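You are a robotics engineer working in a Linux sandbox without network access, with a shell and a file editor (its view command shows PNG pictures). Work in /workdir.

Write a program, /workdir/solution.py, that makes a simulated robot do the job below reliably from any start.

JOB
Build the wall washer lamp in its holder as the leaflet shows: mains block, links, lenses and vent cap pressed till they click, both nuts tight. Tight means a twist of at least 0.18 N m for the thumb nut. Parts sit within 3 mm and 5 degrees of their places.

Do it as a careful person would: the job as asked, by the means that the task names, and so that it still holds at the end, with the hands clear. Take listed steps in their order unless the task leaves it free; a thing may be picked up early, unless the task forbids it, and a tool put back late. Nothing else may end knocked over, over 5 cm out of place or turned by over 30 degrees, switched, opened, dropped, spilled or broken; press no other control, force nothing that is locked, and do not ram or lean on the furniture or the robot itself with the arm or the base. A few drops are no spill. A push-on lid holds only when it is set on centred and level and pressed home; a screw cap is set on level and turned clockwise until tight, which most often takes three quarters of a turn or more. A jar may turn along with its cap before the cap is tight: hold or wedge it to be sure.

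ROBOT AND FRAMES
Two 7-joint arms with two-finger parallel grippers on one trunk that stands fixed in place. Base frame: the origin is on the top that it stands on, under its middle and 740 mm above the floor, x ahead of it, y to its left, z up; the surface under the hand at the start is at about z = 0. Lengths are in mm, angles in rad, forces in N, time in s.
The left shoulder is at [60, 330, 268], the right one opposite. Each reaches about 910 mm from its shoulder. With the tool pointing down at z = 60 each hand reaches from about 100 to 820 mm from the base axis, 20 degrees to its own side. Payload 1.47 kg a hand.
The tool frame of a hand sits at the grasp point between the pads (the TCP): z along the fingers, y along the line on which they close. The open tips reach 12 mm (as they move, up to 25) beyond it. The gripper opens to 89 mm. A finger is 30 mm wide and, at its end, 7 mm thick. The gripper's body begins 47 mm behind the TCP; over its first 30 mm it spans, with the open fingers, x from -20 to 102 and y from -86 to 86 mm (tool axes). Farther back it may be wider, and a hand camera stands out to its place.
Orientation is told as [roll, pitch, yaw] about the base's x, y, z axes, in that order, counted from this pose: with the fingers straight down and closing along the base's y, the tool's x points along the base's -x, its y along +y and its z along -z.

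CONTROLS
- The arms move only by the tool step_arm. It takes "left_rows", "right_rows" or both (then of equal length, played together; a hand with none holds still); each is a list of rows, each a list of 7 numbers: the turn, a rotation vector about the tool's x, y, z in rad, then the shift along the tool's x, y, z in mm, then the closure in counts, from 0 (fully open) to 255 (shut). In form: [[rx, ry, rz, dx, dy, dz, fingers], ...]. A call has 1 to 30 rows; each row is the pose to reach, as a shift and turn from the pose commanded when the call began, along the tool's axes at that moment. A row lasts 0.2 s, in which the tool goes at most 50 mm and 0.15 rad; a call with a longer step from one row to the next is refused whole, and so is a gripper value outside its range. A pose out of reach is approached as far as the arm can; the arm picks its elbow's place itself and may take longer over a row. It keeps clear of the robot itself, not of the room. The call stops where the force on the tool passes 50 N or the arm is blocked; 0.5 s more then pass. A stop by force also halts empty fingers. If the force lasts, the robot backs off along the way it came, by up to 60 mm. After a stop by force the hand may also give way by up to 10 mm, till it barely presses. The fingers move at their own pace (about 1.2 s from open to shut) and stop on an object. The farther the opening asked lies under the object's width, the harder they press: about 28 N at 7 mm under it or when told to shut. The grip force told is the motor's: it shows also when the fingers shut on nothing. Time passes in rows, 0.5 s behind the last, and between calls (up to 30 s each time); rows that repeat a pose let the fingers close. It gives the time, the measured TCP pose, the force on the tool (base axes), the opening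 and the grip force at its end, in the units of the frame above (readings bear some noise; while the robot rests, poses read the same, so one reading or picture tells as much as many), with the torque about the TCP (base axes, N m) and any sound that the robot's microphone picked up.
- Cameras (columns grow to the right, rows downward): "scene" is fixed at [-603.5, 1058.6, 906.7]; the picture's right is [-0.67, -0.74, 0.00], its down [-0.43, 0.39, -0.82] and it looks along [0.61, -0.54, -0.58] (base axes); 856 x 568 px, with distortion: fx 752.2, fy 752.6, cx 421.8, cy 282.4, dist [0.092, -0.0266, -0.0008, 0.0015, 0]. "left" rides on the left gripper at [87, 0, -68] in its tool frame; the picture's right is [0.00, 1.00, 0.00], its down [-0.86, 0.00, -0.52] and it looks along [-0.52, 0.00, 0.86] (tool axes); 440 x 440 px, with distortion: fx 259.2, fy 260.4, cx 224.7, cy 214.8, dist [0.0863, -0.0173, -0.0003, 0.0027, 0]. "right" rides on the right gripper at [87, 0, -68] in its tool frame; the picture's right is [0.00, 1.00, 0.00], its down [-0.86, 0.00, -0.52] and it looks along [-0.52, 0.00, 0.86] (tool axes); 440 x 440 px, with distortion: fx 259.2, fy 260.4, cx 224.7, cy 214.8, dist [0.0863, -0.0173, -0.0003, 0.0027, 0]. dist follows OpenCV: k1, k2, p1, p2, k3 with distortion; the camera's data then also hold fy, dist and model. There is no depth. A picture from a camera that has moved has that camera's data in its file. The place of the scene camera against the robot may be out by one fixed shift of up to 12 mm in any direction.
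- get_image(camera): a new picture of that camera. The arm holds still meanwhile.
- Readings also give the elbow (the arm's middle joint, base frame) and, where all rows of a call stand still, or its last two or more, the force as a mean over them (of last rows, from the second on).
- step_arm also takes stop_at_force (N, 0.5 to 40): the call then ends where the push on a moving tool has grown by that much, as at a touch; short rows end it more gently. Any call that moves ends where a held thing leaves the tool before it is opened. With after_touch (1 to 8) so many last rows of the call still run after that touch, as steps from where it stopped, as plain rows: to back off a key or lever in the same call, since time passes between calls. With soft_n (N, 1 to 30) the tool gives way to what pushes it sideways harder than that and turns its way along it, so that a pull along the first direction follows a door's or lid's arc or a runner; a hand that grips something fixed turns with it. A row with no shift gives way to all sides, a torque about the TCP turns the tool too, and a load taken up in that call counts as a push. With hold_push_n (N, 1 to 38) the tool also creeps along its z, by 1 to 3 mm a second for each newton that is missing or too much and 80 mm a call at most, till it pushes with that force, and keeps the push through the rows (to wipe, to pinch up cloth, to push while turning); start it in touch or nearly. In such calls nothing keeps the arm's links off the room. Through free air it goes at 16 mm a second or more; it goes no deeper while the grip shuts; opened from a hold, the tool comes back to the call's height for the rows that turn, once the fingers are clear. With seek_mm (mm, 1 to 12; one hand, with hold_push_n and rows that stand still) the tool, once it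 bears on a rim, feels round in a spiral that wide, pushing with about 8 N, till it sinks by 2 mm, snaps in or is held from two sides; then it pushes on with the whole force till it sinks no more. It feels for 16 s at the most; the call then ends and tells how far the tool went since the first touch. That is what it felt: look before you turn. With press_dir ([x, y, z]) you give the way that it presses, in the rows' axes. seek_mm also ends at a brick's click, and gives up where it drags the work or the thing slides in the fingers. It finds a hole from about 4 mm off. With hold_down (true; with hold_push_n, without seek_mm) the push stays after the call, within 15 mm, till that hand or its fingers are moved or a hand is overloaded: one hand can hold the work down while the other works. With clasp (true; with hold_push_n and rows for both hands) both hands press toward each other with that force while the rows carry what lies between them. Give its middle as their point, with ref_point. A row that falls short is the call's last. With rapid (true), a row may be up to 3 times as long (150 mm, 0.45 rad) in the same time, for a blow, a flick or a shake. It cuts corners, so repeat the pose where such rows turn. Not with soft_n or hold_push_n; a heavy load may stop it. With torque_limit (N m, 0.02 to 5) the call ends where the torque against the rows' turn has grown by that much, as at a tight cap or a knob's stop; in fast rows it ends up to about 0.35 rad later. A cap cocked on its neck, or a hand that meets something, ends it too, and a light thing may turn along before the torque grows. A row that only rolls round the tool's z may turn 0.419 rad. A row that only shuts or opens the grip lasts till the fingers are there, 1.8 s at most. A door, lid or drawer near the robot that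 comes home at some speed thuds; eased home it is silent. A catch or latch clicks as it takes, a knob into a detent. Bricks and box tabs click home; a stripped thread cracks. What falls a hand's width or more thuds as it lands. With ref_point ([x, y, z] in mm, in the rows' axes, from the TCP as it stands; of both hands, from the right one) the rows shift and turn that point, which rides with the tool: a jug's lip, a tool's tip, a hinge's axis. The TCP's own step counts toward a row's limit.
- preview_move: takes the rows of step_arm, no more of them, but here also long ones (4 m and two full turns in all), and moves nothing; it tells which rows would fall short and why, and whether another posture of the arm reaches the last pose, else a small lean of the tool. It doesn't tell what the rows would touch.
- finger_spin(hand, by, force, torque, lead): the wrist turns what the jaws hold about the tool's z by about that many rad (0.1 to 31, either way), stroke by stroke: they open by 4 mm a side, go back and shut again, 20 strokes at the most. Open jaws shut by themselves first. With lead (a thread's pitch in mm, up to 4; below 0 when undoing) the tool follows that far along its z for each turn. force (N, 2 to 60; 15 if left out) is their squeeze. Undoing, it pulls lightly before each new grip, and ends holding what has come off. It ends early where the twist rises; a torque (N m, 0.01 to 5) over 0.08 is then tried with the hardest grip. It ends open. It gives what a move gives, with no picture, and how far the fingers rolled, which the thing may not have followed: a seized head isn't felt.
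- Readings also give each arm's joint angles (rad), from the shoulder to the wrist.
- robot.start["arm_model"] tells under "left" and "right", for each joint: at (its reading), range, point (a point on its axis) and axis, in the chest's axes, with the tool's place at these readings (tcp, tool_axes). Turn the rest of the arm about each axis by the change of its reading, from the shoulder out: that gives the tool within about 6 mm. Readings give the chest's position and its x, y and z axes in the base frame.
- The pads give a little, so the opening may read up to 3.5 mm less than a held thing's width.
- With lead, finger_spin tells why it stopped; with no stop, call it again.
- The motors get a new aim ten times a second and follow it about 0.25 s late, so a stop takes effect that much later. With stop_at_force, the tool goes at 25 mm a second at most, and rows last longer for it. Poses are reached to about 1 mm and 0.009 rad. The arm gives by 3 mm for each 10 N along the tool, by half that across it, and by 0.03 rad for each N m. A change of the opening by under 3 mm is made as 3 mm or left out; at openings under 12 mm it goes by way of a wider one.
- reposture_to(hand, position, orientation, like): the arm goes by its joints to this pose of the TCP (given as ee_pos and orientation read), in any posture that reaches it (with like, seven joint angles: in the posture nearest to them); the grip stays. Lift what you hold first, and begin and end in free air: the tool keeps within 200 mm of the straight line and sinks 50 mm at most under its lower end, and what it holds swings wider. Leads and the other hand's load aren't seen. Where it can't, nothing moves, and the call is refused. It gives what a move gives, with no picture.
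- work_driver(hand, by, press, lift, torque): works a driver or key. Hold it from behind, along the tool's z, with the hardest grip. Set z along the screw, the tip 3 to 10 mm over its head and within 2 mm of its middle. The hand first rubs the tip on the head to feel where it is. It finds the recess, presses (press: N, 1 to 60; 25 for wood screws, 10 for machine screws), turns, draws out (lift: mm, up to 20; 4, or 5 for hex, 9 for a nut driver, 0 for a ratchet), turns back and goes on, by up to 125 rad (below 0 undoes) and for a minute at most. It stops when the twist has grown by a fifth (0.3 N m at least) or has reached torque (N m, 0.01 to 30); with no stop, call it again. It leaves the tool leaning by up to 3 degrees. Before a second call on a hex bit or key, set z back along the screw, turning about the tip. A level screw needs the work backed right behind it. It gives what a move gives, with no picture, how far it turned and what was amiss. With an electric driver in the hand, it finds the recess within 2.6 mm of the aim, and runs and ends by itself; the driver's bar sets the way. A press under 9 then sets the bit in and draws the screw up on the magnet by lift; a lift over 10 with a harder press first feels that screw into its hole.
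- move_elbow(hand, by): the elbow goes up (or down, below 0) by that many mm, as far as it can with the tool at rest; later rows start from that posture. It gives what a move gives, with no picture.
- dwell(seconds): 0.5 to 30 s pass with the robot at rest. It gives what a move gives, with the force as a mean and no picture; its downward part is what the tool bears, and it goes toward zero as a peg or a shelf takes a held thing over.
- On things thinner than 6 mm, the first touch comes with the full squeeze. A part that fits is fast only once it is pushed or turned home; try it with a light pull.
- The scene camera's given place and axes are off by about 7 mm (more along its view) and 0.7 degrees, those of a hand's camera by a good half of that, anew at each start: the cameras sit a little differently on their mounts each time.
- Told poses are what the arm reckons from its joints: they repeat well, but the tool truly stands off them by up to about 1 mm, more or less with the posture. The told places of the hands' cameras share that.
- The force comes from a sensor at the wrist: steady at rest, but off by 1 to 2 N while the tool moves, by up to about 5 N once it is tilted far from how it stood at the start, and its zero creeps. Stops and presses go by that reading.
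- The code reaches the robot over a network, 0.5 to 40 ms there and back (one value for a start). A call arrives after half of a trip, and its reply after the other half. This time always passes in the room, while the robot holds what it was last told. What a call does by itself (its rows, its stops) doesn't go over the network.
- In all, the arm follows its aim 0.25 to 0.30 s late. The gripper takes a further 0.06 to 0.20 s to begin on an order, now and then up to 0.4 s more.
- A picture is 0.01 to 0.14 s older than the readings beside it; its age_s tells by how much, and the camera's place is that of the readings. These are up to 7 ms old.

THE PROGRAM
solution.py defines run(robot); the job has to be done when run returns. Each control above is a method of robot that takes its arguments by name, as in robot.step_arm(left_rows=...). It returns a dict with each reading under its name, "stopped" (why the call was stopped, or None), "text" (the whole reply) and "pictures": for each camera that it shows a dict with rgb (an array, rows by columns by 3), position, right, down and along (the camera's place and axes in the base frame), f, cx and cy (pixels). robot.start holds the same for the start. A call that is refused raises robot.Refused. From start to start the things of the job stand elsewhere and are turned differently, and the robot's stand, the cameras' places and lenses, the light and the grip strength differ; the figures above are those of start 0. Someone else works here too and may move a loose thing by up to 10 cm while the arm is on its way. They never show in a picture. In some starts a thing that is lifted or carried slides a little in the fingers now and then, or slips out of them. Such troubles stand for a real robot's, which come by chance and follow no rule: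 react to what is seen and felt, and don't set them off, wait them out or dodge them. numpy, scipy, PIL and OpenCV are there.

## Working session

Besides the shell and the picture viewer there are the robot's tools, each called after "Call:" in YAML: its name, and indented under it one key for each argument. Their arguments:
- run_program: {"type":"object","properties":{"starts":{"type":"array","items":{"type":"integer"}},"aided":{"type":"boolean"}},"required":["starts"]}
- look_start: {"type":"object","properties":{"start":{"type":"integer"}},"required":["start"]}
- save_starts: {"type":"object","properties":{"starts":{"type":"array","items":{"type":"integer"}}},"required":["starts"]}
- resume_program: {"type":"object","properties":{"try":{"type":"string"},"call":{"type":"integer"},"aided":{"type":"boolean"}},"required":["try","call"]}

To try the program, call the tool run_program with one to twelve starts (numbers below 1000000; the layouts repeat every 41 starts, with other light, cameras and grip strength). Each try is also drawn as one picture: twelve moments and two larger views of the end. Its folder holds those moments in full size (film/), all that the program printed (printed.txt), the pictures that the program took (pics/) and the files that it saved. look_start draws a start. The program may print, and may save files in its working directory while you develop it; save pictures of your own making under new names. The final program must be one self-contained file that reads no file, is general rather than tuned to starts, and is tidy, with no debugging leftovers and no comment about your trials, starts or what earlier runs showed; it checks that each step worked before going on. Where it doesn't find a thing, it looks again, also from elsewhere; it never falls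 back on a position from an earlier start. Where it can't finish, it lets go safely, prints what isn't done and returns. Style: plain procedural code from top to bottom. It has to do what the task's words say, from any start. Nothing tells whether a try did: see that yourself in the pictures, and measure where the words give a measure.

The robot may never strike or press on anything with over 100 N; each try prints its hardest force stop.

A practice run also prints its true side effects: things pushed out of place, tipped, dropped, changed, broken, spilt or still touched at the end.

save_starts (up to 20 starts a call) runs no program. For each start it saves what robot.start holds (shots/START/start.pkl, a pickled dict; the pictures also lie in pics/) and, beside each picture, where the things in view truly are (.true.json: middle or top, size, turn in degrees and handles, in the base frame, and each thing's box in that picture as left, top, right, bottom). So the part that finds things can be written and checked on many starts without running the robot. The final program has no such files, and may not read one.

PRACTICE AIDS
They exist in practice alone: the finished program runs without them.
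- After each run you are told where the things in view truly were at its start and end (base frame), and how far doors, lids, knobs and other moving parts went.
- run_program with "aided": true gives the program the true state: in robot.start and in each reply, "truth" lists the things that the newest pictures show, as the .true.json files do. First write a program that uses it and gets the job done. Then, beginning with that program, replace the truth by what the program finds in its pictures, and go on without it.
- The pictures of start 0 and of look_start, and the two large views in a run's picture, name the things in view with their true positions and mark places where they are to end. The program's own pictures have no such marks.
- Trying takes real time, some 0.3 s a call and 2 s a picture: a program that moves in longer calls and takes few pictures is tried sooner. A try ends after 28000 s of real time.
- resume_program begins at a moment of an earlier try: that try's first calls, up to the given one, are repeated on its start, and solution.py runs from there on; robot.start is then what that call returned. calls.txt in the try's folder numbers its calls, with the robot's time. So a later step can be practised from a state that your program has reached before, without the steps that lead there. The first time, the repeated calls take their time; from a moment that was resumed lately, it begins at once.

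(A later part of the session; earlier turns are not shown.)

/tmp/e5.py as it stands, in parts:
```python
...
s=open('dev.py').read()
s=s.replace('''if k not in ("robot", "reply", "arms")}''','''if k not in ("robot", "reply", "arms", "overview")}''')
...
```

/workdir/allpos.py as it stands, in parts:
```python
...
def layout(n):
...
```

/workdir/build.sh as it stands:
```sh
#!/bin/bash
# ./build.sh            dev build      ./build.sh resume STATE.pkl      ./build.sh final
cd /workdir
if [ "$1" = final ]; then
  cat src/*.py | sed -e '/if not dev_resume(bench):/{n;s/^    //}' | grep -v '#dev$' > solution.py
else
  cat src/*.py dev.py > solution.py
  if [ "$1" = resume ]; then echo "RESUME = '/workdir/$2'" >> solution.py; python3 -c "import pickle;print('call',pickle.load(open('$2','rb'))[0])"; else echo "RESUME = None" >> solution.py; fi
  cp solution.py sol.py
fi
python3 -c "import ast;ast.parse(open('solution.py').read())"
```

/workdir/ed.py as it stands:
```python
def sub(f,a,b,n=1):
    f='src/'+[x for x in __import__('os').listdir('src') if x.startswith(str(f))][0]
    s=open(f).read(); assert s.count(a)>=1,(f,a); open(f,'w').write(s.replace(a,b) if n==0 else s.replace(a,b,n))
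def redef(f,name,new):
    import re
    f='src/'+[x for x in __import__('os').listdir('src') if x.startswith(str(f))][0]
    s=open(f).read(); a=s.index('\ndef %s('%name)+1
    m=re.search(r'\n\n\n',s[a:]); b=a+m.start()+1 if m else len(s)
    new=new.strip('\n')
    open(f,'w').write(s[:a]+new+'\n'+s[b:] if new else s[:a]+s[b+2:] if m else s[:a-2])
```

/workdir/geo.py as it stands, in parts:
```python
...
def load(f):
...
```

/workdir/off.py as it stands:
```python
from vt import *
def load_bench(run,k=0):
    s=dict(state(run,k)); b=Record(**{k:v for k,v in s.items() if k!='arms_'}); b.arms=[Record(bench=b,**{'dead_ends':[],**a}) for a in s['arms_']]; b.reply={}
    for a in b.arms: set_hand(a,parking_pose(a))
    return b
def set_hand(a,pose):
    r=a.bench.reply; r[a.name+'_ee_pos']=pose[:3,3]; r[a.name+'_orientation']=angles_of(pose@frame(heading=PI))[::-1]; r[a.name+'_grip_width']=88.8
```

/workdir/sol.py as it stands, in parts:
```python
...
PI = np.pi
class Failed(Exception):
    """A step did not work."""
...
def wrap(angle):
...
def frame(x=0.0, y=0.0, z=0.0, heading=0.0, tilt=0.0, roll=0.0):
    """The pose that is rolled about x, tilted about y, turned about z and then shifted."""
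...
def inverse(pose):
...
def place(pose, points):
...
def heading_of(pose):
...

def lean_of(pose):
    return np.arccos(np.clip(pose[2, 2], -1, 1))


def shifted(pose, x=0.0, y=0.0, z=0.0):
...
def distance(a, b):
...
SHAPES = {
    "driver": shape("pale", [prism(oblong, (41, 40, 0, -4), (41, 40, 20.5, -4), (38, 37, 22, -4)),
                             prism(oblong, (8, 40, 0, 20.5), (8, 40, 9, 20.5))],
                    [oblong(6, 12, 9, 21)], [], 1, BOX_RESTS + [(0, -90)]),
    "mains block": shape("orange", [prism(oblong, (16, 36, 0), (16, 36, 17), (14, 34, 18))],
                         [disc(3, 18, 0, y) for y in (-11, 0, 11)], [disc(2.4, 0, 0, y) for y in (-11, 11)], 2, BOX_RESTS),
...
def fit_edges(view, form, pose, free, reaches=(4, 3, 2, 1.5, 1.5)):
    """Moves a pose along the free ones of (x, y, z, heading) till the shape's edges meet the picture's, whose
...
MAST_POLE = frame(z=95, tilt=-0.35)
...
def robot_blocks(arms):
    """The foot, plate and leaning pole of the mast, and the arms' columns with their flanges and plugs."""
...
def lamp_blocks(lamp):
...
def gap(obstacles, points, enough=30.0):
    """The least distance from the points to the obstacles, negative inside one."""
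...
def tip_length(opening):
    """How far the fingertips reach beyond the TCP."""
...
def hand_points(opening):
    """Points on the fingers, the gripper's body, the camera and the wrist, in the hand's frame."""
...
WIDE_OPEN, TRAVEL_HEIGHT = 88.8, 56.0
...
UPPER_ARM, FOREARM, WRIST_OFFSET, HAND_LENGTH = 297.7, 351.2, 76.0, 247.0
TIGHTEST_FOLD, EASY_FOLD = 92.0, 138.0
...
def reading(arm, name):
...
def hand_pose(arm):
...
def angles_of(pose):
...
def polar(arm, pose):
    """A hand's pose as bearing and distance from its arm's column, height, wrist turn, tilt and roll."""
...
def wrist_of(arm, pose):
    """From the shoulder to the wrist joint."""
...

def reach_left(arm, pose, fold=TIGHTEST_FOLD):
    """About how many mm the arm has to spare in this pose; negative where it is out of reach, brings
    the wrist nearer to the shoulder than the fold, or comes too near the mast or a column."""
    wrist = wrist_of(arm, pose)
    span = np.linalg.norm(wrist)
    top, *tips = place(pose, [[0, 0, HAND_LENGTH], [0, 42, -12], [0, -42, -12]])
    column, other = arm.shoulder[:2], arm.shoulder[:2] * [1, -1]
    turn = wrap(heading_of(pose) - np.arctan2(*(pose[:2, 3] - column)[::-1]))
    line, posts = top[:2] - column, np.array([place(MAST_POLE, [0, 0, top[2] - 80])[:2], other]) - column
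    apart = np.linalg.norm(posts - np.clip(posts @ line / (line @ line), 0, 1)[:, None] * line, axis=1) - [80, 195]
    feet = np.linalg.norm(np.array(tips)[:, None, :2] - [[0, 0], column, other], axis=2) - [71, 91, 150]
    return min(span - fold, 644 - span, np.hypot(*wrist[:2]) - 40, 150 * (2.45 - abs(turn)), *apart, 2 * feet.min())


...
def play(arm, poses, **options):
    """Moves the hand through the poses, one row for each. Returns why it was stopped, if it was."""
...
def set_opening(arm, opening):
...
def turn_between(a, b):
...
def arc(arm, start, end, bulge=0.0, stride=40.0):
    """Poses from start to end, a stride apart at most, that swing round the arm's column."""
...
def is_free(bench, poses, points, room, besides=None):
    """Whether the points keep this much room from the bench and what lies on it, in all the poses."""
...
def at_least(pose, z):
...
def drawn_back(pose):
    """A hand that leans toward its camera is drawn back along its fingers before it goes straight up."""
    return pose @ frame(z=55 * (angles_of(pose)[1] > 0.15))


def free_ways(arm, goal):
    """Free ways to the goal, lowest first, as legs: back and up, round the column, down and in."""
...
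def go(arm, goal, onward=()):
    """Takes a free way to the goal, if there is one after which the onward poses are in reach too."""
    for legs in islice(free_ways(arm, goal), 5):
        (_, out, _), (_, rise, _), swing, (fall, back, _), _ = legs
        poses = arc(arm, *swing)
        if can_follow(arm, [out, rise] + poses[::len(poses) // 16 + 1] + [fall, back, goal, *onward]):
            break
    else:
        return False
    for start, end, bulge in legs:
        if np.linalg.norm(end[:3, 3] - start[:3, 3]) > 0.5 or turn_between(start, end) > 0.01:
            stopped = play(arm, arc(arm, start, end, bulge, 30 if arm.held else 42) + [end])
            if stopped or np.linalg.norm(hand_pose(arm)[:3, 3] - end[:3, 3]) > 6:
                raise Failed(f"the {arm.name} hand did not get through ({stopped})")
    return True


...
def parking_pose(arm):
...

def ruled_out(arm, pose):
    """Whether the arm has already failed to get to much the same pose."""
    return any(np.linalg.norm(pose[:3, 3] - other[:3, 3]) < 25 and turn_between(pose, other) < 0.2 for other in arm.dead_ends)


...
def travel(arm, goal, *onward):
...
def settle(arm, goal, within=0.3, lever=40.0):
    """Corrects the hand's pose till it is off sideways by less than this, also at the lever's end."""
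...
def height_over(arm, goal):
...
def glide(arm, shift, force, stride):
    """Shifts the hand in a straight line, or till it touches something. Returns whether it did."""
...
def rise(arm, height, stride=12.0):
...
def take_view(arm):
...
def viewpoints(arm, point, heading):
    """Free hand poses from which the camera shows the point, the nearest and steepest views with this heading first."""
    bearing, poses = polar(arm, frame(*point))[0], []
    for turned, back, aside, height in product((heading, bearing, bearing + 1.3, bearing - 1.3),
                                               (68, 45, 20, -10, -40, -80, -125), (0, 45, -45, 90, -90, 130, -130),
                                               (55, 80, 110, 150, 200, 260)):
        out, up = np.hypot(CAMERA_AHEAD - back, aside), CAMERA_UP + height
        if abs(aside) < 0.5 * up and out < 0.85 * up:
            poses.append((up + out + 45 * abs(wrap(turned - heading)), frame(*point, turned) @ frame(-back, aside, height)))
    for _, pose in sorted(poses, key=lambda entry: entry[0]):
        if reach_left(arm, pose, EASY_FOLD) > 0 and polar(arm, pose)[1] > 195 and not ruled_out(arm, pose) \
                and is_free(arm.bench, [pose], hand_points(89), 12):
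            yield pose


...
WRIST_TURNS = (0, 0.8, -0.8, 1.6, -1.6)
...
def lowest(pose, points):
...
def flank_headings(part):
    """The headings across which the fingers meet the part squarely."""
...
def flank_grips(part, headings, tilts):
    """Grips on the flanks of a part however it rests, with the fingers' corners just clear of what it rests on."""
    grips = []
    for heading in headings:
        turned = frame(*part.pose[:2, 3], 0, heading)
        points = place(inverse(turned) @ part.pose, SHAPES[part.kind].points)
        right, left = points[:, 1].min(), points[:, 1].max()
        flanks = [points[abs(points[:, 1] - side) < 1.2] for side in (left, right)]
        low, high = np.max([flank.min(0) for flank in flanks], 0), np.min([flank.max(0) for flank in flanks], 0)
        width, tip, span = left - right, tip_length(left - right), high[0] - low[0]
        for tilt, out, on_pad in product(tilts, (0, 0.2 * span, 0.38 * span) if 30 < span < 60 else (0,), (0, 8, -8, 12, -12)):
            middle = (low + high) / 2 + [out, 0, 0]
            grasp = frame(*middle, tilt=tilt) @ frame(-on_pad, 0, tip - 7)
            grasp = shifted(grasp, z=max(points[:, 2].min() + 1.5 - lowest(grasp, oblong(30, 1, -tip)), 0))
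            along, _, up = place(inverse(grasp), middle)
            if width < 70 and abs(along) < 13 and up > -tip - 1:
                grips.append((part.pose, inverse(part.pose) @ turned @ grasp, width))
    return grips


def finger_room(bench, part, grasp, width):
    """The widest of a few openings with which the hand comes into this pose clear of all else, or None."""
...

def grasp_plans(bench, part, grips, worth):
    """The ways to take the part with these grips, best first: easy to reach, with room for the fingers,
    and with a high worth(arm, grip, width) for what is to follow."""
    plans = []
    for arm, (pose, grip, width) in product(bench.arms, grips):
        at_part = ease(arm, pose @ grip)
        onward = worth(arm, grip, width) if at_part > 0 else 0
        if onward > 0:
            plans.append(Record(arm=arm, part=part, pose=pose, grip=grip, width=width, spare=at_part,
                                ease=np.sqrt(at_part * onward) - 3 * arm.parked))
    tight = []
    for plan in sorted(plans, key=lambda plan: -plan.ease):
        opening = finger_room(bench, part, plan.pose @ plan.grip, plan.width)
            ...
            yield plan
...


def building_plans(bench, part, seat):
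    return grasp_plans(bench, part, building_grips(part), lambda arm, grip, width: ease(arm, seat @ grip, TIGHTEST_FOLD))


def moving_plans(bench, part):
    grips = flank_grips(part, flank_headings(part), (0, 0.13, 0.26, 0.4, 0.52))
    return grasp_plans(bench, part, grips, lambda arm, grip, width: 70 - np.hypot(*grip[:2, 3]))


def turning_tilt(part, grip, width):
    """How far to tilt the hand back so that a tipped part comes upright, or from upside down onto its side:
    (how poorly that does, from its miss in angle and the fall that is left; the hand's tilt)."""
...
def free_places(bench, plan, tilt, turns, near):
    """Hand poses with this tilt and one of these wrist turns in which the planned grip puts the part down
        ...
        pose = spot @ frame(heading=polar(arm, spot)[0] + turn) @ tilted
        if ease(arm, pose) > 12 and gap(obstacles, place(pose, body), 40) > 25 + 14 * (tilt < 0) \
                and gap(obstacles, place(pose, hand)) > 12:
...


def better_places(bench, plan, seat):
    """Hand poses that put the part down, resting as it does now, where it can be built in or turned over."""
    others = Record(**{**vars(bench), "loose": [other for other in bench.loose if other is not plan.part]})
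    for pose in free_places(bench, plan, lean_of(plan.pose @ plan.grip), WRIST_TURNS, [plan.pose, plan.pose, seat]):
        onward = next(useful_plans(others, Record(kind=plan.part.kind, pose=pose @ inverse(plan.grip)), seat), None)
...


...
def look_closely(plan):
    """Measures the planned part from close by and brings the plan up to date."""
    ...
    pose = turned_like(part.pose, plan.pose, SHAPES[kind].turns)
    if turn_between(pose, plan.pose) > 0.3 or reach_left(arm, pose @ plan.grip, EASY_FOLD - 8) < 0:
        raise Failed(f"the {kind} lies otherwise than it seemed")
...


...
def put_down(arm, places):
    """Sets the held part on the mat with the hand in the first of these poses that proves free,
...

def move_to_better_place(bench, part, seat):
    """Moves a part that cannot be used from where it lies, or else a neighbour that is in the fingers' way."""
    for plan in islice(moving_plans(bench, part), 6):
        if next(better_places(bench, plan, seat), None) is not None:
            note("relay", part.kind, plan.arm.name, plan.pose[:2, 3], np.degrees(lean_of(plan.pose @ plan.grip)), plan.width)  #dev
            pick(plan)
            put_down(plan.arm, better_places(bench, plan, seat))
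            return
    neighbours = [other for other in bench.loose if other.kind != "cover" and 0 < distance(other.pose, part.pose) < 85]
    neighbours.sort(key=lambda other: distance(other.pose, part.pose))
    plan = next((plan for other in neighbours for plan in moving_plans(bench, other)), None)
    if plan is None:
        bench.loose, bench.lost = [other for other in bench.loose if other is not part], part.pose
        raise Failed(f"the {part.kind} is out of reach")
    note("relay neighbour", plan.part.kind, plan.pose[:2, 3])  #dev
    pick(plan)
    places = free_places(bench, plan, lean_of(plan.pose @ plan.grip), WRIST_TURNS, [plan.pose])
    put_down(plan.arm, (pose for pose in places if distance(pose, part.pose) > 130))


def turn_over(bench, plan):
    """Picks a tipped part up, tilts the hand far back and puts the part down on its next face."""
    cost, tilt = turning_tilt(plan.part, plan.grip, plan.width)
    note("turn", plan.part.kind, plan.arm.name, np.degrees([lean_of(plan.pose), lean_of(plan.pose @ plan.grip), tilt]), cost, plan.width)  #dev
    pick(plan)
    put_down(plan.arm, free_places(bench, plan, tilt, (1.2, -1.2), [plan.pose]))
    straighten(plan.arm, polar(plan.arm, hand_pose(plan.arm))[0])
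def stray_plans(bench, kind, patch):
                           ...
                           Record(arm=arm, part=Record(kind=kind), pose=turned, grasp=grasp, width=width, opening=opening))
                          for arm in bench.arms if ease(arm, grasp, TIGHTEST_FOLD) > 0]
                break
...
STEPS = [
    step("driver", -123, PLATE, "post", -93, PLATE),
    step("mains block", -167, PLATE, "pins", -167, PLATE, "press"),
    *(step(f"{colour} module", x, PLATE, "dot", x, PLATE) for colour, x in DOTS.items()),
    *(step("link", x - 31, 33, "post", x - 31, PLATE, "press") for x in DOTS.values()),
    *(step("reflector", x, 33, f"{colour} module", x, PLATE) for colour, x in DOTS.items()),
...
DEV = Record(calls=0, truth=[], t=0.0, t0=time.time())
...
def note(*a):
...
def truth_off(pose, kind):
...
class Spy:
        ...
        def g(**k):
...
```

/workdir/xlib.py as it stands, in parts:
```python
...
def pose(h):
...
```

```bash
cd /workdir && cat > e.py <<'EOF'
from ed import *
redef(4,'reach_left','''
def reach_left(arm, pose, fold=TIGHTEST_FOLD, width=WIDE_OPEN):
    """About how many mm the arm has to spare in this pose, with this width between the fingers; negative where it is
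    out of reach, brings the wrist nearer to the shoulder than the fold, or comes too near the mast or a column."""
    wrist = wrist_of(arm, pose)
    span, wider = np.linalg.norm(wrist), min(width + 12, WIDE_OPEN)
    corners = [(width / 2 + 3, 7 - tip_length(width)), (wider / 2 + 3, 7 - tip_length(wider)), (0.3 * wider + 51, 50)]
    points = place(pose, [[0, 0, HAND_LENGTH]] + [[0, side * y, z] for y, z in corners for side in (1, -1)])
    top, column, other = points[0], arm.shoulder[:2], arm.shoulder[:2] * [1, -1]
    turn = wrap(heading_of(pose) - np.arctan2(*(pose[:2, 3] - column)[::-1]))
    line, posts = top[:2] - column, np.array([place(MAST_POLE, [0, 0, top[2] - 80])[:2], other]) - column
    apart = np.linalg.norm(posts - np.clip(posts @ line / (line @ line), 0, 1)[:, None] * line, axis=1) - [80, 190]
    feet = np.linalg.norm(points[1:, None, :2] - [[0, 0], column, other], axis=2) - [69, 87, 87]
    return min(span - fold, 644 - span, np.hypot(*wrist[:2]) - 40, 150 * (2.6 - abs(turn)), *apart, 2 * feet.min())
''')
sub(4,'''            if min(reach_left(arm, pose) for pose in poses) > min(reach_left(arm, rise), 0) - 4 \\
                    and is_free(arm.bench, poses, points, 10):
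''','''            spare = [reach_left(arm, pose, width=arm.opening) for pose in [rise] + poses]
            if min(spare) > min(spare[0], spare[-1], 0) - 4 and spare[-1] > -8 and is_free(arm.bench, poses, points, 10):
''')
sub(4,'''    """Takes a free way to the goal, if there is one after which the onward poses are in reach too."""''',
'''    """Takes a free way to the goal after which the onward poses are in reach too. Returns whether it got there."""''')
sub(4,'''                raise Failed(f"the {arm.name} hand did not get through ({stopped})")
''','''                note("TROUBLE go", stopped, hand_pose(arm)[:3, 3] - end[:3, 3])  #dev
                return False
''')
redef(4,'ruled_out','''
def ruled_out(arm, pose, within):
    """Whether the arm has already failed to get to much the same pose."""
    return any(np.linalg.norm(pose[:3, 3] - other[:3, 3]) < within and turn_between(pose, other) < 0.12 for other in arm.dead_ends)
''')
sub(6,'not ruled_out(arm, pose) ','not ruled_out(arm, pose, 25) ')
redef(7,'ease','''
def ease(arm, pose, width, fold=EASY_FOLD):
    """How easily the arm grips something of this width in this pose; negative where it cannot."""
    spare = reach_left(arm, pose, fold, width)
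    if spare > 0:
        spare = min(spare, reach_left(arm, at_least(drawn_back(pose), pose[2, 3] + 90), fold, width))
    if spare < 0 or ruled_out(arm, pose, 6):
        return min(spare, -5)
    return min(spare, 70) * (1 - 0.1 * abs(polar(arm, pose)[3]) - 0.5 * lean_of(pose))
''')
sub(7,'def grasp_plans(bench, part, grips, worth):','def grasp_plans(bench, part, grips, worth, fold=EASY_FOLD):')
sub(7,'at_part = ease(arm, pose @ grip)','at_part = ease(arm, pose @ grip, width, fold)')
sub(7,'grip=grip, width=width, spare=at_part,','grip=grip, width=width, fold=fold, spare=at_part,')
sub(7,'lambda arm, grip, width: ease(arm, seat @ grip, TIGHTEST_FOLD))','lambda arm, grip, width: ease(arm, seat @ grip, width, TIGHTEST_FOLD))')
redef(7,'moving_plans','''
def moving_plans(bench, part):
    """Ways to take the part however it rests: first those with the hand leaning little and toward its camera."""
    for tilts, fold in (((0, 0.13, 0.26, 0.4, 0.52), EASY_FOLD), ((0.2, 0.3, 0.4, 0.52, 0.7, -0.25, -0.4, -0.55, -0.7), 104)):
        grips = flank_grips(part, flank_headings(part), tilts)
        yield from islice(grasp_plans(bench, part, grips, lambda arm, grip, width: 70 - np.hypot(*grip[:2, 3]), fold), 6)
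''')
sub(7,'middle = (low + high) / 2 + [out, 0, 0]','middle = (low + high) / 2 + [np.copysign(out, tilt), 0, 0]')
sub(7,'if ease(arm, pose) > 12 and gap(obstacles, place(pose, body), 40) > 25 + 14 * (tilt < 0)','if ease(arm, pose, plan.width) > 12 and gap(obstacles, place(pose, body), 40) > 25 + 14 * (tilt < -0.75)')
sub(7,'free_places(bench, plan, lean_of(plan.pose @ plan.grip), WRIST_TURNS, [plan.pose, plan.pose, seat])','free_places(bench, plan, tilt_of(plan.pose @ plan.grip), WRIST_TURNS, [plan.pose, plan.pose, seat])')
sub(7,'free_places(bench, plan, lean_of(plan.pose @ plan.grip), WRIST_TURNS, [plan.pose])','free_places(bench, plan, tilt_of(plan.pose @ plan.grip), WRIST_TURNS, [plan.pose])')
sub(7,'reach_left(arm, pose @ plan.grip, EASY_FOLD - 8) < 0:','reach_left(arm, pose @ plan.grip, plan.fold - 8, plan.width) < 0:')
sub(7,'for plan in islice(moving_plans(bench, part), 6):','for plan in moving_plans(bench, part):')
sub(7,'np.degrees(lean_of(plan.pose @ plan.grip)), plan.width)  #dev','np.degrees(polar(plan.arm, plan.pose @ plan.grip)[3:5]), polar(plan.arm, plan.pose @ plan.grip)[1], plan.width, plan.spare)  #dev')
sub(7,'if ease(arm, grasp, TIGHTEST_FOLD) > 0]','if ease(arm, grasp, width, TIGHTEST_FOLD) > 0]')
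sub(4,'(angles_of(pose)[1] > 0.15)','(tilt_of(pose) > 0.15)')
sub(1,'''def lean_of(pose):''','''def tilt_of(pose):
    return -np.arcsin(np.clip(pose[2, 0], -1, 1))


def lean_of(pose):''')
EOF
python3 e.py && ./build.sh && cat > t15.py <<'EOF'
# coverage near columns / mast, lamp at x=235
from off import *
import sys
sol.note=lambda *a:None
rng=np.random.default_rng(int(sys.argv[1])); kinds=['link','red module','lens','nut','mains block','driver','reflector','vent cap']
B=[load_bench('runs/027_start34',3),load_bench('runs/027_start32',3),load_bench('runs/027_start27',3)]
def trial(b,kind,x,y,yaw,say=False):
    p=Record(kind=kind,pose=frame(x,y,0,np.radians(yaw))); b.loose=[p]; seat=b.lamp@next(s for s in STEPS if s.kind==kind).seat
    for a in b.arms: a.dead_ends=[]; a.parked=False; a.held=None
    plan=next(building_plans(b,p,seat),None); how='build'
    if plan is None: how='move'; plan=next((q for q in moving_plans(b,p) if next(better_places(b,q,seat),None) is not None),None)
    if plan is None: return 'NO PLAN %d'%len(list(moving_plans(b,p)))
    a=plan.arm; g=plan.pose@plan.grip; vp=next(viewpoints(a,place(p.pose,[0,0,15]),heading_of(g)),None)
    set_hand(a,vp if vp is not None else parking_pose(a)); a.opening=finger_room(b,p,g,plan.width); b.reply[a.name+'_grip_width']=a.opening
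    w=next(free_ways(a,g@frame(z=30)),None); a.opening=88.8
    if vp is None or w is None or say: return '%s %s spare %.0f r %.0f turn %.0f tilt %.0f'%(how,a.name,plan.spare,polar(a,g)[1],*np.degrees(polar(a,g)[3:5]))+(' NOVIEW' if vp is None else '')+(' NOWAY' if w is None else '')
if sys.argv[1]=='0':
    for b,c in ((B[1],('red module',155,262,-32)),(B[0],('red module',166,277,-139)),(B[0],('link',107,226,-111)),(B[1],('link',113,264,128)),(B[0],('link',84,423,20)),(B[0],('link',20,410,45))):
        t0=time.time(); print(c,trial(b,*c,True),'%.1fs'%(time.time()-t0))
n=bad=0
while n<int(sys.argv[2]):
    b=B[rng.integers(3)]; kind=kinds[rng.integers(8)]; c=[(60,330),(60,330),(60,-330),(0,0)][rng.integers(4)]; R=SHAPES[kind].radius
    r=rng.uniform(72 if c[0] else 62,130)+R; az=rng.uniform(-2.1,2.1); x,y=c[0]+r*np.cos(az),c[1]+r*np.sin(az); yaw=rng.uniform(-180,180)
    if x<0 or gap(lamp_blocks(b.lamp),np.array([[x,y,5.]]),60)<R+12: continue
    n+=1; out=trial(b,kind,x,y,yaw)
    if out: bad+=1; print(kind,c,'r %.0f az %.0f'%(r,np.degrees(az)),'xy %.0f %.0f skew %.0f'%(x,y,(yaw-np.degrees(az)+45)%90-45),'lamp',b.lamp[:2,3].round(),out)
print(n,'bad',bad)
EOF
(timeout 560 python3 t15.py 0 100 > o0.txt &  timeout 560 python3 t15.py 1 100 > o1.txt; wait); cat o0.txt o1.txt
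```

```text
('red module', 155, 262, -32) move right spare 9 r 591 turn -111 tilt 15 0.3s
('red module', 166, 277, -139) move left spare 7 r 128 turn 59 tilt 30 0.3s
('link', 107, 226, -111) move left spare 15 r 121 turn -42 tilt 30 0.3s
('link', 113, 264, 128) NO PLAN 0 0.1s
('link', 84, 423, 20) NO PLAN 0 0.1s
('link', 20, 410, 45) NO PLAN 0 0.1s
vent cap (60, 330) r 83 az 86 xy 66 413 skew 16 lamp [285.  57.] NO PLAN 0
link (60, 330) r 91 az 31 xy 138 377 skew 33 lamp [235.   7.] NO PLAN 0
vent cap (60, -330) r 84 az 88 xy 64 -246 skew -4 lamp [235. 108.] NO PLAN 0
link (60, 330) r 89 az -37 xy 130 276 skew 12 lamp [235.   7.] NO PLAN 0
red module (60, -330) r 133 az 96 xy 46 -198 skew 25 lamp [235. 108.] move left spare 23 r 517 turn 121 tilt 30 NOWAY
mains block (0, 0) r 84 az -74 xy 24 -81 skew -36 lamp [285.  57.] move left spare 15 r 420 turn -14 tilt 0 NOWAY
link (60, 330) r 89 az 66 xy 96 411 skew -40 lamp [235. 108.] NO PLAN 0
100 bad 7
driver (60, -330) r 129 az 88 xy 64 -201 skew -41 lamp [235.   7.] move right spare 34 r 144 turn -36 tilt 30 NOWAY
vent cap (60, 330) r 84 az 79 xy 77 413 skew 34 lamp [235. 108.] NO PLAN 0
link (0, 0) r 88 az -5 xy 88 -8 skew -36 lamp [235. 108.] move left spare 37 r 350 turn 43 tilt 7 NOWAY
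100 bad 3
```

```bash
cd /workdir && cat allpos.py; python3 - <<'EOF'
import json,glob
f=glob.glob('/workdir/shots/4/pics/*scene.true.json')[0]
d=json.load(open(f)); print(type(d), (d if isinstance(d,list) else list(d.items()))[:2])
EOF
```

```text
from vt import *
import ast
def layout(n):
    T={}
    for f in glob.glob('shots/%d/pics/*.true.json'%n):
        for t in json.load(open(f))['things']: T[(t['name'],tuple(t['centre'][:2]))]=t
    return list(T.values())
if __name__=='__main__':
    im=np.full((760,1700,3),255,np.uint8); P=lambda x,y:(int(850-y),int(660-x))
    for c,r in (((0,0),50),((60,330),63),((60,-330),63)): cv2.circle(im,P(*c),r,(0,0,0),1)
    near=[]
    for n in range(40):
        for t in layout(n):
            if 'finned' in t['name'] or 'holder' in t['name'] or 'leaflet' in t['name']: continue
            x,y=t['centre'][:2]; cv2.circle(im,P(x,y),3,(0,0,255) if any(k in t['name'] for k in ('driver','module','link','mains')) else (255,0,0),-1)
            d=[np.hypot(x,y),np.hypot(x-60,abs(y)-330)]
            if d[0]<125 or d[1]<112 or x<55: near.append((n,t['name'].split()[-1],int(x),int(y),int(t['yaw']),int(d[0]),int(d[1])))
    print(len(near)); print(near)
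    cv2.imwrite('v/a.png',cv2.resize(im,None,fx=.7,fy=.7,interpolation=cv2.INTER_AREA))
    M=pickle.load(open('shots/10/start.pkl','rb'))['arm_model']; print(M['left']['range'])
<class 'dict'> [('time_s', 0.0), ('things', [{'name': 'led driver', 'centre': [131.0, 147.0, 11.0], 'size': [49.0, 40.0, 22.0], 'yaw': 19.0, 'tilt': 0, 'foot_top_z': [0.0, 22.0], 'box': [403, 343, 428, 371]}, {'name': 'led module', 'centre': [287.0, 527.0, 7.0], 'size': [50.0, 42.0, 14.0], 'yaw': -106.0, 'tilt': 0, 'foot_top_z': [0.0, 14.0], 'box': [224, 273, 254, 298]}, {'name': 'reflector', 'centre': [77.0, -201.0, 10.0], 'size': [38.0, 38.0, 20.0], 'yaw': 16.0, 'tilt': 0, 'foot_top_z': [0.0, 20.0], 'box': [572, 374, 595, 392]}, {'name': 'led module', 'centre': [357.0, 562.0, 7.0], 'size': [50.0, 42.0, 14.0], 'yaw': 97.0, 'tilt': 0, 'foot_top_z': [0.0, 14.0], 'box': [213, 243, 238, 265]}, {'name': 'reflector', 'centre': [181.0, -66.0, 10.0], 'size': [38.0, 38.0, 20.0], 'yaw': 26.0, 'tilt': 0, 'foot_top_z': [0.0, 20.0], 'box': [505, 324, 525, 342]}, {'name': 'led module', 'centre': [408.0, 362.0, 7.0], 'size': [50.0, 42.0, 14.0], 'yaw': -170.0, 'tilt': 0, 'foot_top_z': [0.0, 14.0], 'box': [307, 219, 330, 245]}, {'name': 'reflector', 'centre': [293.0, -171.0, 10.0], 'size': [38.0, 38.0, 20.0], 'yaw': 66.0, 'tilt': 0, 'foot_top_z': [0.0, 20.0], 'box': [552, 272, 572, 291]}, {'name': 'lamp cover', 'centre': [428.0, 133.0, 26.0], 'size': [328.0, 58.0, 51.0], 'yaw': -77.0, 'tilt': 0, 'foot_top_z': [0.0, 51.0], 'box': [348, 190, 498, 251]}, {'name': 'mains block', 'centre': [549.0, 386.0, 9.0], 'size': [16.0, 36.0, 18.0], 'yaw': 3.0, 'tilt': 0, 'foot_top_z': [0.0, 18.0], 'box': [301, 167, 313, 178]}, {'name': 'bridge link', 'centre': [192.0, 334.0, 7.0], 'size': [20.0, 16.0, 14.0], 'yaw': -146.0, 'tilt':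 0, 'foot_top_z': [0.0, 14.0], 'box': [322, 322, 334, 334]}, {'name': 'collimator lens', 'centre': [113.0, -29.0, 8.0], 'size': [38.0, 38.0, 16.0], 'yaw': -104.0, 'tilt': 0, 'foot_top_z': [0.0, 16.0], 'box': [489, 356, 509, 375]}, {'name': 'bridge link', 'centre': [113.0, 264.0, 7.0], 'size': [20.0, 16.0, 14.0], 'yaw': 128.0, 'tilt': 0, 'foot_top_z': [0.0, 14.0], 'box': [353, 359, 365, 371]}, {'name': 'collimator lens', 'centre': [617.0, -159.0, 8.0], 'size': [38.0, 38.0, 16.0], 'yaw': -74.0, 'tilt': 0, 'foot_top_z': [0.0, 16.0], 'box': [539, 136, 557, 153]}, {'name': 'bridge link', 'centre': [375.0, 454.0, 7.0], 'size': [20.0, 16.0, 14.0], 'yaw': 90.0, 'tilt': 0, 'foot_top_z': [0.0, 14.0], 'box': [270, 242, 282, 250]}, {'name': 'collimator lens', 'centre': [270.0, -257.0, 8.0], 'size': [38.0, 38.0, 16.0], 'yaw': -83.0, 'tilt': 0, 'foot_top_z': [0.0, 16.0], 'box': [592, 283, 612, 301]}, {'name': 'thumb nut', 'centre': [119.0, 79.0, 9.0], 'size': [26.0, 26.0, 18.0], 'yaw': 133.0, 'tilt': 0, 'foot_top_z': [0.0, 18.0], 'box': [442, 356, 454, 369]}])]
```

```bash
cd /workdir && cat > e.py <<'EOF'
from ed import *
sub(7,'(0, 0.2 * span, 0.38 * span) if 30 < span < 60 else (0,)','(0, 0.2 * span, 0.38 * span) if 15 < span < 60 else (0,)')
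redef(7,'moving_plans','''
def flank_plans(bench, part, headings):
    """Ways to take the part across these headings however it rests, first those with the arm at ease."""
    for tilts, fold in (((0, 0.13, 0.26, 0.4, 0.52), EASY_FOLD), ((0.2, 0.3, 0.4, 0.52, 0.7, -0.25, -0.4, -0.55, -0.7), 104)):
        grips = flank_grips(part, headings, tilts)
        yield from islice(grasp_plans(bench, part, grips, lambda arm, grip, width: 70 - np.hypot(*grip[:2, 3]), fold), 6)


def moving_plans(bench, part):
    return flank_plans(bench, part, flank_headings(part))
''')
redef(7,'pick','''
def straddle(plan):
    """Brings the open fingers down on both sides of the planned part. Returns the hand's pose on the way back out."""
    arm, bench, kind = plan.arm, plan.arm.bench, plan.part.kind
    look_closely(plan)
    form, grasp = SHAPES[kind], plan.pose @ plan.grip
    opening = finger_room(bench, plan.part, grasp, plan.width)
    if opening is None:
        raise Failed(f"no room for the fingers at the {kind}")
    set_opening(arm, opening)
    over = place(plan.pose, form.points)[:, 2].max() - lowest(grasp, hand_points(opening)) + 13
    above = grasp @ frame(z=over / grasp[2, 2])
    travel(arm, above, grasp)
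    pose, outline, _ = fit_edges(take_view(arm), form, plan.pose, (0, 1))
    note("pregrasp", pose[:2, 3] - plan.pose[:2, 3], outline, opening, over)  #dev
    if outline < 0.3 or distance(pose, plan.pose) > 3.5:
        raise Failed(f"the {kind} has been moved")
    settle(arm, above, 1.0)
    if glide(arm, grasp[:3, 3] - hand_pose(arm)[:3, 3], 5, 2.5) and height_over(arm, grasp) > 2:
        play(arm, arc(arm, hand_pose(arm), above))
        raise Failed(f"a finger came down on something at the {kind}")
    settle(arm, grasp, 0.6, 10)
    return above


def pick(plan):
    """Takes the part from the mat and notes how it sits in the hand."""
    arm, bench, kind = plan.arm, plan.arm.bench, plan.part.kind
    above, opening = straddle(plan), arm.opening
    set_opening(arm, plan.width - 9)
    width = reading(arm, "grip_width")
    if not plan.width - 3 < width < plan.width + 1.5:
        note("width", width, plan.width)  #dev
        set_opening(arm, opening)
        play(arm, arc(arm, hand_pose(arm), above))
        raise Failed(f"the fingers did not close on the {kind}")
    planned, found = inverse(plan.grip), inverse(hand_pose(arm)) @ plan.pose
    slack = found[:3, 3] - planned[:3, 3]
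    arm.held = Record(kind=kind, width=width, in_hand=shifted(planned, slack[0], 0, slack[2]), origin=hand_pose(arm))
    bench.loose = [part for part in bench.loose if part is not plan.part]
    if DEV.truth: take_view(arm)  #dev
    note("gripped", width, reading(arm, "finger_force"), slack, truth_off(hand_pose(arm) @ arm.held.in_hand, kind))  #dev
    rise(arm, 12)


def square_up(plan, skew):
    """Turns a part that lies askew between the fingers by shutting them on it."""
    arm = plan.arm
    above, opening = straddle(plan), arm.opening
    set_opening(arm, 0)
    note("squared", np.degrees(skew), reading(arm, "grip_width"), plan.width)  #dev
    set_opening(arm, opening)
    play(arm, arc(arm, hand_pose(arm), above))
    middle = plan.pose[:3, 3]
    plan.part.pose = frame(*middle, skew) @ frame(*-middle) @ plan.pose
''')
redef(7,'move_to_better_place','''
def move_to_better_place(bench, part, seat):
    """Moves a part that cannot be used from where it lies; or else turns it where it is,
    or moves a neighbour that is in the fingers' way."""
    for plan in moving_plans(bench, part):
        if next(better_places(bench, plan, seat), None) is not None:
            note("relay", part.kind, plan.arm.name, plan.pose[:2, 3], np.degrees(polar(plan.arm, plan.pose @ plan.grip)[3:5]), polar(plan.arm, plan.pose @ plan.grip)[1], plan.width, plan.spare)  #dev
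            pick(plan)
            put_down(plan.arm, better_places(bench, plan, seat))
            return
    for skew in (0.4, -0.4, 0.6, -0.6) * (SHAPES[part.kind].turns > 0):
        for plan in flank_plans(bench, part, [heading + skew for heading in flank_headings(part)]):
            note("relay skew", part.kind, plan.arm.name, plan.pose[:2, 3], np.degrees(polar(plan.arm, plan.pose @ plan.grip)[3:5]), polar(plan.arm, plan.pose @ plan.grip)[1], plan.width, plan.spare)  #dev
            square_up(plan, skew)
            return
    neighbours = [other for other in bench.loose if other.kind != "cover" and 0 < distance(other.pose, part.pose) < 85]
    neighbours.sort(key=lambda other: distance(other.pose, part.pose))
    plan = next((plan for other in neighbours for plan in moving_plans(bench, other)), None)
    if plan is None:
        bench.loose, bench.lost = [other for other in bench.loose if other is not part], part.pose
        raise Failed(f"the {part.kind} is out of reach")
    note("relay neighbour", plan.part.kind, plan.pose[:2, 3])  #dev
    pick(plan)
    places = free_places(bench, plan, tilt_of(plan.pose @ plan.grip), WRIST_TURNS, [plan.pose])
    put_down(plan.arm, (pose for pose in places if distance(pose, part.pose) > 130))
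''')
EOF
python3 e.py && ./build.sh && cat > t16.py <<'EOF'
# all real layouts: is there a plan for each hard part?
from off import *
from allpos import layout
import sys
sol.note=lambda *a:None
K={'driver':'driver','module':'red module','reflector':'reflector','block':'mains block','link':'link','lens':'lens','nut':'nut','cap':'vent cap','cover':'cover'}
order=[s.kind for s in STEPS]
b=load_bench('runs/027_start34',3); b.tall=robot_blocks(b.arms)
for n in range(int(sys.argv[1]),40,2):
    T=layout(n); base=[t for t in T if 'finned' in t['name']]
    if not base: base=[t for t in T if 'holder' in t['name']]
    if not base: print(n,'no base',[t['name'] for t in T]); continue
    b.lamp=frame(base[0]['centre'][0],base[0]['centre'][1]-43,0,-PI/2)
    P=[Record(kind=K[t['name'].split()[-1]],pose=frame(*t['centre'][:2],0,np.radians(t['yaw']))) for t in T if t['name'].split()[-1] in K]
    for p in P:
        x,y=p.pose[:2,3]
        if np.hypot(x,y)>150 and np.hypot(x-60,abs(y)-330)>170: continue
        b.loose=[q for q in P if order.index(q.kind)>=order.index(p.kind)]; b.built=[]
        seat=b.lamp@next(s for s in STEPS if s.kind==p.kind).seat
        for a in b.arms: a.dead_ends=[]; a.parked=False; a.held=None
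        plan=next(building_plans(b,p,seat),None); how='build'
        if plan is None: how='move'; plan=next((q for q in moving_plans(b,p) if next(better_places(b,q,seat),None) is not None),None)
        if plan is None: how='skew'; plan=next((q for s in (.4,-.4,.6,-.6) for q in flank_plans(b,p,[h+s for h in flank_headings(p)])),None)
        if plan is None: print(n,p.kind,x,y,'NO PLAN'); continue
        a=plan.arm; g=plan.pose@plan.grip; vp=next(viewpoints(a,place(p.pose,[0,0,15]),heading_of(g)),None)
        set_hand(a,vp if vp is not None else parking_pose(a)); a.opening=finger_room(b,p,g,plan.width); b.reply[a.name+'_grip_width']=a.opening
        w=next(free_ways(a,g@frame(z=30)),None); a.opening=88.8
        if vp is None or w is None or how=='skew' or how=='move' and (plan.spare<14 or plan.fold<138): print(n,p.kind,x,y,'%s %s spare %.0f fold %d r %.0f turn %.0f tilt %.0f'%(how,a.name,plan.spare,plan.fold,polar(a,g)[1],*np.degrees(polar(a,g)[3:5]))+(' NOVIEW' if vp is None else '')+(' NOWAY' if w is None else ''))
EOF
(timeout 560 python3 t16.py 0 > o0.txt &  timeout 560 python3 t16.py 1 > o1.txt; wait); sort -n o0.txt o1.txt | cut -c1-200
```

```text
0 no base ['led driver', 'led module', 'reflector', 'led module', 'reflector', 'led module', 'reflector', 'lamp cover', 'mains block', 'bridge link', 'collimator lens', 'bridge link', 'collimator lens
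1 no base ['led driver', 'led module', 'reflector', 'led module', 'reflector', 'led module', 'reflector', 'lamp cover', 'mains block', 'bridge link', 'collimator lens', 'bridge link', 'collimator lens
2 no base ['led driver', 'led module', 'reflector', 'led module', 'reflector', 'led module', 'reflector', 'lamp cover', 'mains block', 'bridge link', 'collimator lens', 'bridge link', 'collimator lens
3 no base ['led driver', 'led module', 'reflector', 'led module', 'reflector', 'led module', 'reflector', 'lamp cover', 'mains block', 'collimator lens', 'bridge link', 'collimator lens', 'bridge link
4 no base ['led driver', 'led module', 'reflector', 'led module', 'reflector', 'led module', 'reflector', 'lamp cover', 'mains block', 'bridge link', 'collimator lens', 'bridge link', 'collimator lens
5 no base ['led driver', 'led module', 'reflector', 'led module', 'reflector', 'led module', 'reflector', 'lamp cover', 'mains block', 'bridge link', 'collimator lens', 'bridge link', 'collimator lens
6 no base ['led driver', 'reflector', 'led module', 'reflector', 'led module', 'reflector', 'lamp cover', 'mains block', 'bridge link', 'collimator lens', 'bridge link', 'collimator lens', 'bridge lin
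7 no base ['led driver', 'led module', 'reflector', 'led module', 'reflector', 'led module', 'reflector', 'lamp cover', 'mains block', 'bridge link', 'collimator lens', 'bridge link', 'collimator lens
8 no base ['led driver', 'led module', 'reflector', 'led module', 'reflector', 'led module', 'reflector', 'lamp cover', 'mains block', 'collimator lens', 'bridge link', 'collimator lens', 'bridge link
9 no base ['led driver', 'led module', 'reflector', 'led module', 'reflector', 'led module', 'reflector', 'lamp cover', 'mains block', 'bridge link', 'collimator lens', 'bridge link', 'collimator lens
10 no base ['led driver', 'led module', 'reflector', 'led module', 'reflector', 'led module', 'reflector', 'lamp cover', 'mains block', 'collimator lens', 'bridge link', 'collimator lens', 'bridge lin
11 no base ['led driver', 'led module', 'reflector', 'led module', 'reflector', 'led module', 'reflector', 'lamp cover', 'mains block', 'bridge link', 'collimator lens', 'bridge link', 'collimator len
12 no base ['led driver', 'led module', 'reflector', 'led module', 'reflector', 'led module', 'reflector', 'lamp cover', 'mains block', 'bridge link', 'collimator lens', 'bridge link', 'collimator len
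13 no base ['led driver', 'led module', 'led module', 'reflector', 'led module', 'reflector', 'lamp cover', 'mains block', 'bridge link', 'collimator lens', 'bridge link', 'collimator lens', 'bridge l
14 no base ['led driver', 'led module', 'reflector', 'led module', 'reflector', 'led module', 'reflector', 'lamp cover', 'mains block', 'bridge link', 'bridge link', 'collimator lens', 'bridge link', 
15 no base ['led driver', 'led module', 'reflector', 'led module', 'reflector', 'led module', 'reflector', 'lamp cover', 'mains block', 'bridge link', 'collimator lens', 'bridge link', 'bridge link', 
16 no base ['led driver', 'led module', 'reflector', 'led module', 'reflector', 'led module', 'reflector', 'lamp cover', 'mains block', 'bridge link', 'collimator lens', 'bridge link', 'collimator len
17 no base ['led module', 'reflector', 'led module', 'reflector', 'led module', 'reflector', 'lamp cover', 'mains block', 'bridge link', 'collimator lens', 'bridge link', 'collimator lens', 'bridge li
18 no base ['led driver', 'led module', 'reflector', 'led module', 'reflector', 'led module', 'reflector', 'lamp cover', 'mains block', 'bridge link', 'collimator lens', 'bridge link', 'collimator len
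19 no base ['led driver', 'led module', 'reflector', 'led module', 'reflector', 'led module', 'reflector', 'lamp cover', 'mains block', 'bridge link', 'collimator lens', 'bridge link', 'collimator len
20 no base ['led driver', 'led module', 'reflector', 'led module', 'reflector', 'led module', 'reflector', 'lamp cover', 'mains block', 'bridge link', 'collimator lens', 'bridge link', 'collimator len
21 no base ['led driver', 'led module', 'reflector', 'led module', 'reflector', 'led module', 'reflector', 'lamp cover', 'mains block', 'bridge link', 'collimator lens', 'bridge link', 'collimator len
22 no base ['led driver', 'led module', 'reflector', 'led module', 'reflector', 'led module', 'reflector', 'lamp cover', 'mains block', 'bridge link', 'bridge link', 'collimator lens', 'bridge link', 
23 no base ['led driver', 'led module', 'led module', 'reflector', 'led module', 'reflector', 'lamp cover', 'mains block', 'bridge link', 'collimator lens', 'bridge link', 'collimator lens', 'bridge l
24 no base ['led driver', 'led module', 'reflector', 'led module', 'reflector', 'led module', 'reflector', 'lamp cover', 'mains block', 'bridge link', 'collimator lens', 'bridge link', 'collimator len
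25 no base ['led driver', 'led module', 'reflector', 'led module', 'reflector', 'led module', 'reflector', 'lamp cover', 'mains block', 'bridge link', 'collimator lens', 'bridge link', 'bridge link', 
26 no base ['led driver', 'led module', 'reflector', 'led module', 'reflector', 'led module', 'reflector', 'lamp cover', 'mains block', 'bridge link', 'collimator lens', 'bridge link', 'bridge link', 
27 no base ['led driver', 'led module', 'reflector', 'led module', 'reflector', 'led module', 'reflector', 'lamp cover', 'mains block', 'bridge link', 'collimator lens', 'bridge link', 'collimator len
28 no base ['led driver', 'led module', 'reflector', 'led module', 'reflector', 'led module', 'reflector', 'lamp cover', 'mains block', 'bridge link', 'collimator lens', 'bridge link', 'collimator len
29 no base ['led driver', 'led module', 'reflector', 'led module', 'reflector', 'led module', 'reflector', 'lamp cover', 'mains block', 'bridge link', 'collimator lens', 'bridge link', 'collimator len
30 no base ['led driver', 'led module', 'reflector', 'led module', 'reflector', 'led module', 'reflector', 'lamp cover', 'mains block', 'bridge link', 'collimator lens', 'collimator lens', 'bridge lin
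31 no base ['led driver', 'led module', 'led module', 'led module', 'reflector', 'lamp cover', 'mains block', 'bridge link', 'collimator lens', 'bridge link', 'collimator lens', 'bridge link', 'collim
32 no base ['led driver', 'led module', 'reflector', 'led module', 'reflector', 'led module', 'reflector', 'lamp cover', 'bridge link', 'collimator lens', 'bridge link', 'collimator lens', 'bridge lin
33 no base ['led driver', 'led module', 'reflector', 'led module', 'reflector', 'led module', 'reflector', 'lamp cover', 'bridge link', 'collimator lens', 'bridge link', 'collimator lens', 'bridge lin
34 no base ['led driver', 'led module', 'reflector', 'reflector', 'led module', 'reflector', 'lamp cover', 'mains block', 'bridge link', 'collimator lens', 'bridge link', 'collimator lens', 'bridge li
35 no base ['led driver', 'led module', 'reflector', 'led module', 'reflector', 'led module', 'reflector', 'lamp cover', 'mains block', 'bridge link', 'collimator lens', 'bridge link', 'collimator len
36 no base ['led driver', 'led module', 'reflector', 'led module', 'reflector', 'led module', 'reflector', 'lamp cover', 'mains block', 'collimator lens', 'bridge link', 'collimator lens', 'bridge lin
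37 no base ['led driver', 'led module', 'reflector', 'led module', 'reflector', 'led module', 'reflector', 'lamp cover', 'mains block', 'bridge link', 'collimator lens', 'bridge link', 'collimator len
38 no base ['led driver', 'led module', 'reflector', 'led module', 'reflector', 'led module', 'reflector', 'lamp cover', 'mains block', 'bridge link', 'collimator lens', 'bridge link', 'collimator len
39 no base ['led driver', 'led module', 'reflector', 'led module', 'reflector', 'led module', 'reflector', 'lamp cover', 'mains block', 'bridge link', 'collimator lens', 'bridge link', 'collimator len
```

```bash
cd /workdir && python3 - <<'EOF'
import pickle,numpy as np
L=pickle.load(open('lamps.pkl','rb')); print(type(L),len(L)); 
k=list(L)[:2] if isinstance(L,dict) else [0,1]
print([np.round(L[i],0).tolist() if L[i] is not None else None for i in k])
EOF
```

```text
<class 'dict'> 40
[[[0.0, 1.0, 0.0, 285.0], [-1.0, 0.0, -0.0, 158.0], [-0.0, 0.0, 1.0, 0.0], [0.0, 0.0, 0.0, 1.0]], [[0.0, 1.0, 0.0, 281.0], [-1.0, 0.0, -0.0, -43.0], [-0.0, 0.0, 1.0, 0.0], [0.0, 0.0, 0.0, 1.0]]]
```

```bash
cd /workdir && python3 - <<'EOF'
s=open('t16.py').read()
a=s.index("; base=[t"); c=s.index("    P=[Record")
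s=s[:a]+"\n    l=pickle.load(open('lamps.pkl','rb'))[n]\n    if l is None: print(n,'no lamp'); continue\n    b.lamp=frame(235 if l[0,3]<260 else 285,l[1,3],0,-PI/2)\n"+s[c:]
open('t16.py','w').write(s)
EOF
(timeout 560 python3 t16.py 0 > o0.txt &  timeout 560 python3 t16.py 1 > o1.txt; wait); sort -n o0.txt o1.txt | cut -c1-140 | head -50
```

```text
4 link 113.0 264.0 move left spare 8 fold 138 r 101 turn -1 tilt 30
17 red module 185.0 367.0 move right spare 6 fold 138 r 703 turn -125 tilt 23
31 red module 157.0 400.0 move left spare 12 fold 104 r 116 turn -6 tilt 17
37 red module 95.0 416.0 move left spare 8 fold 138 r 108 turn 23 tilt 30
```

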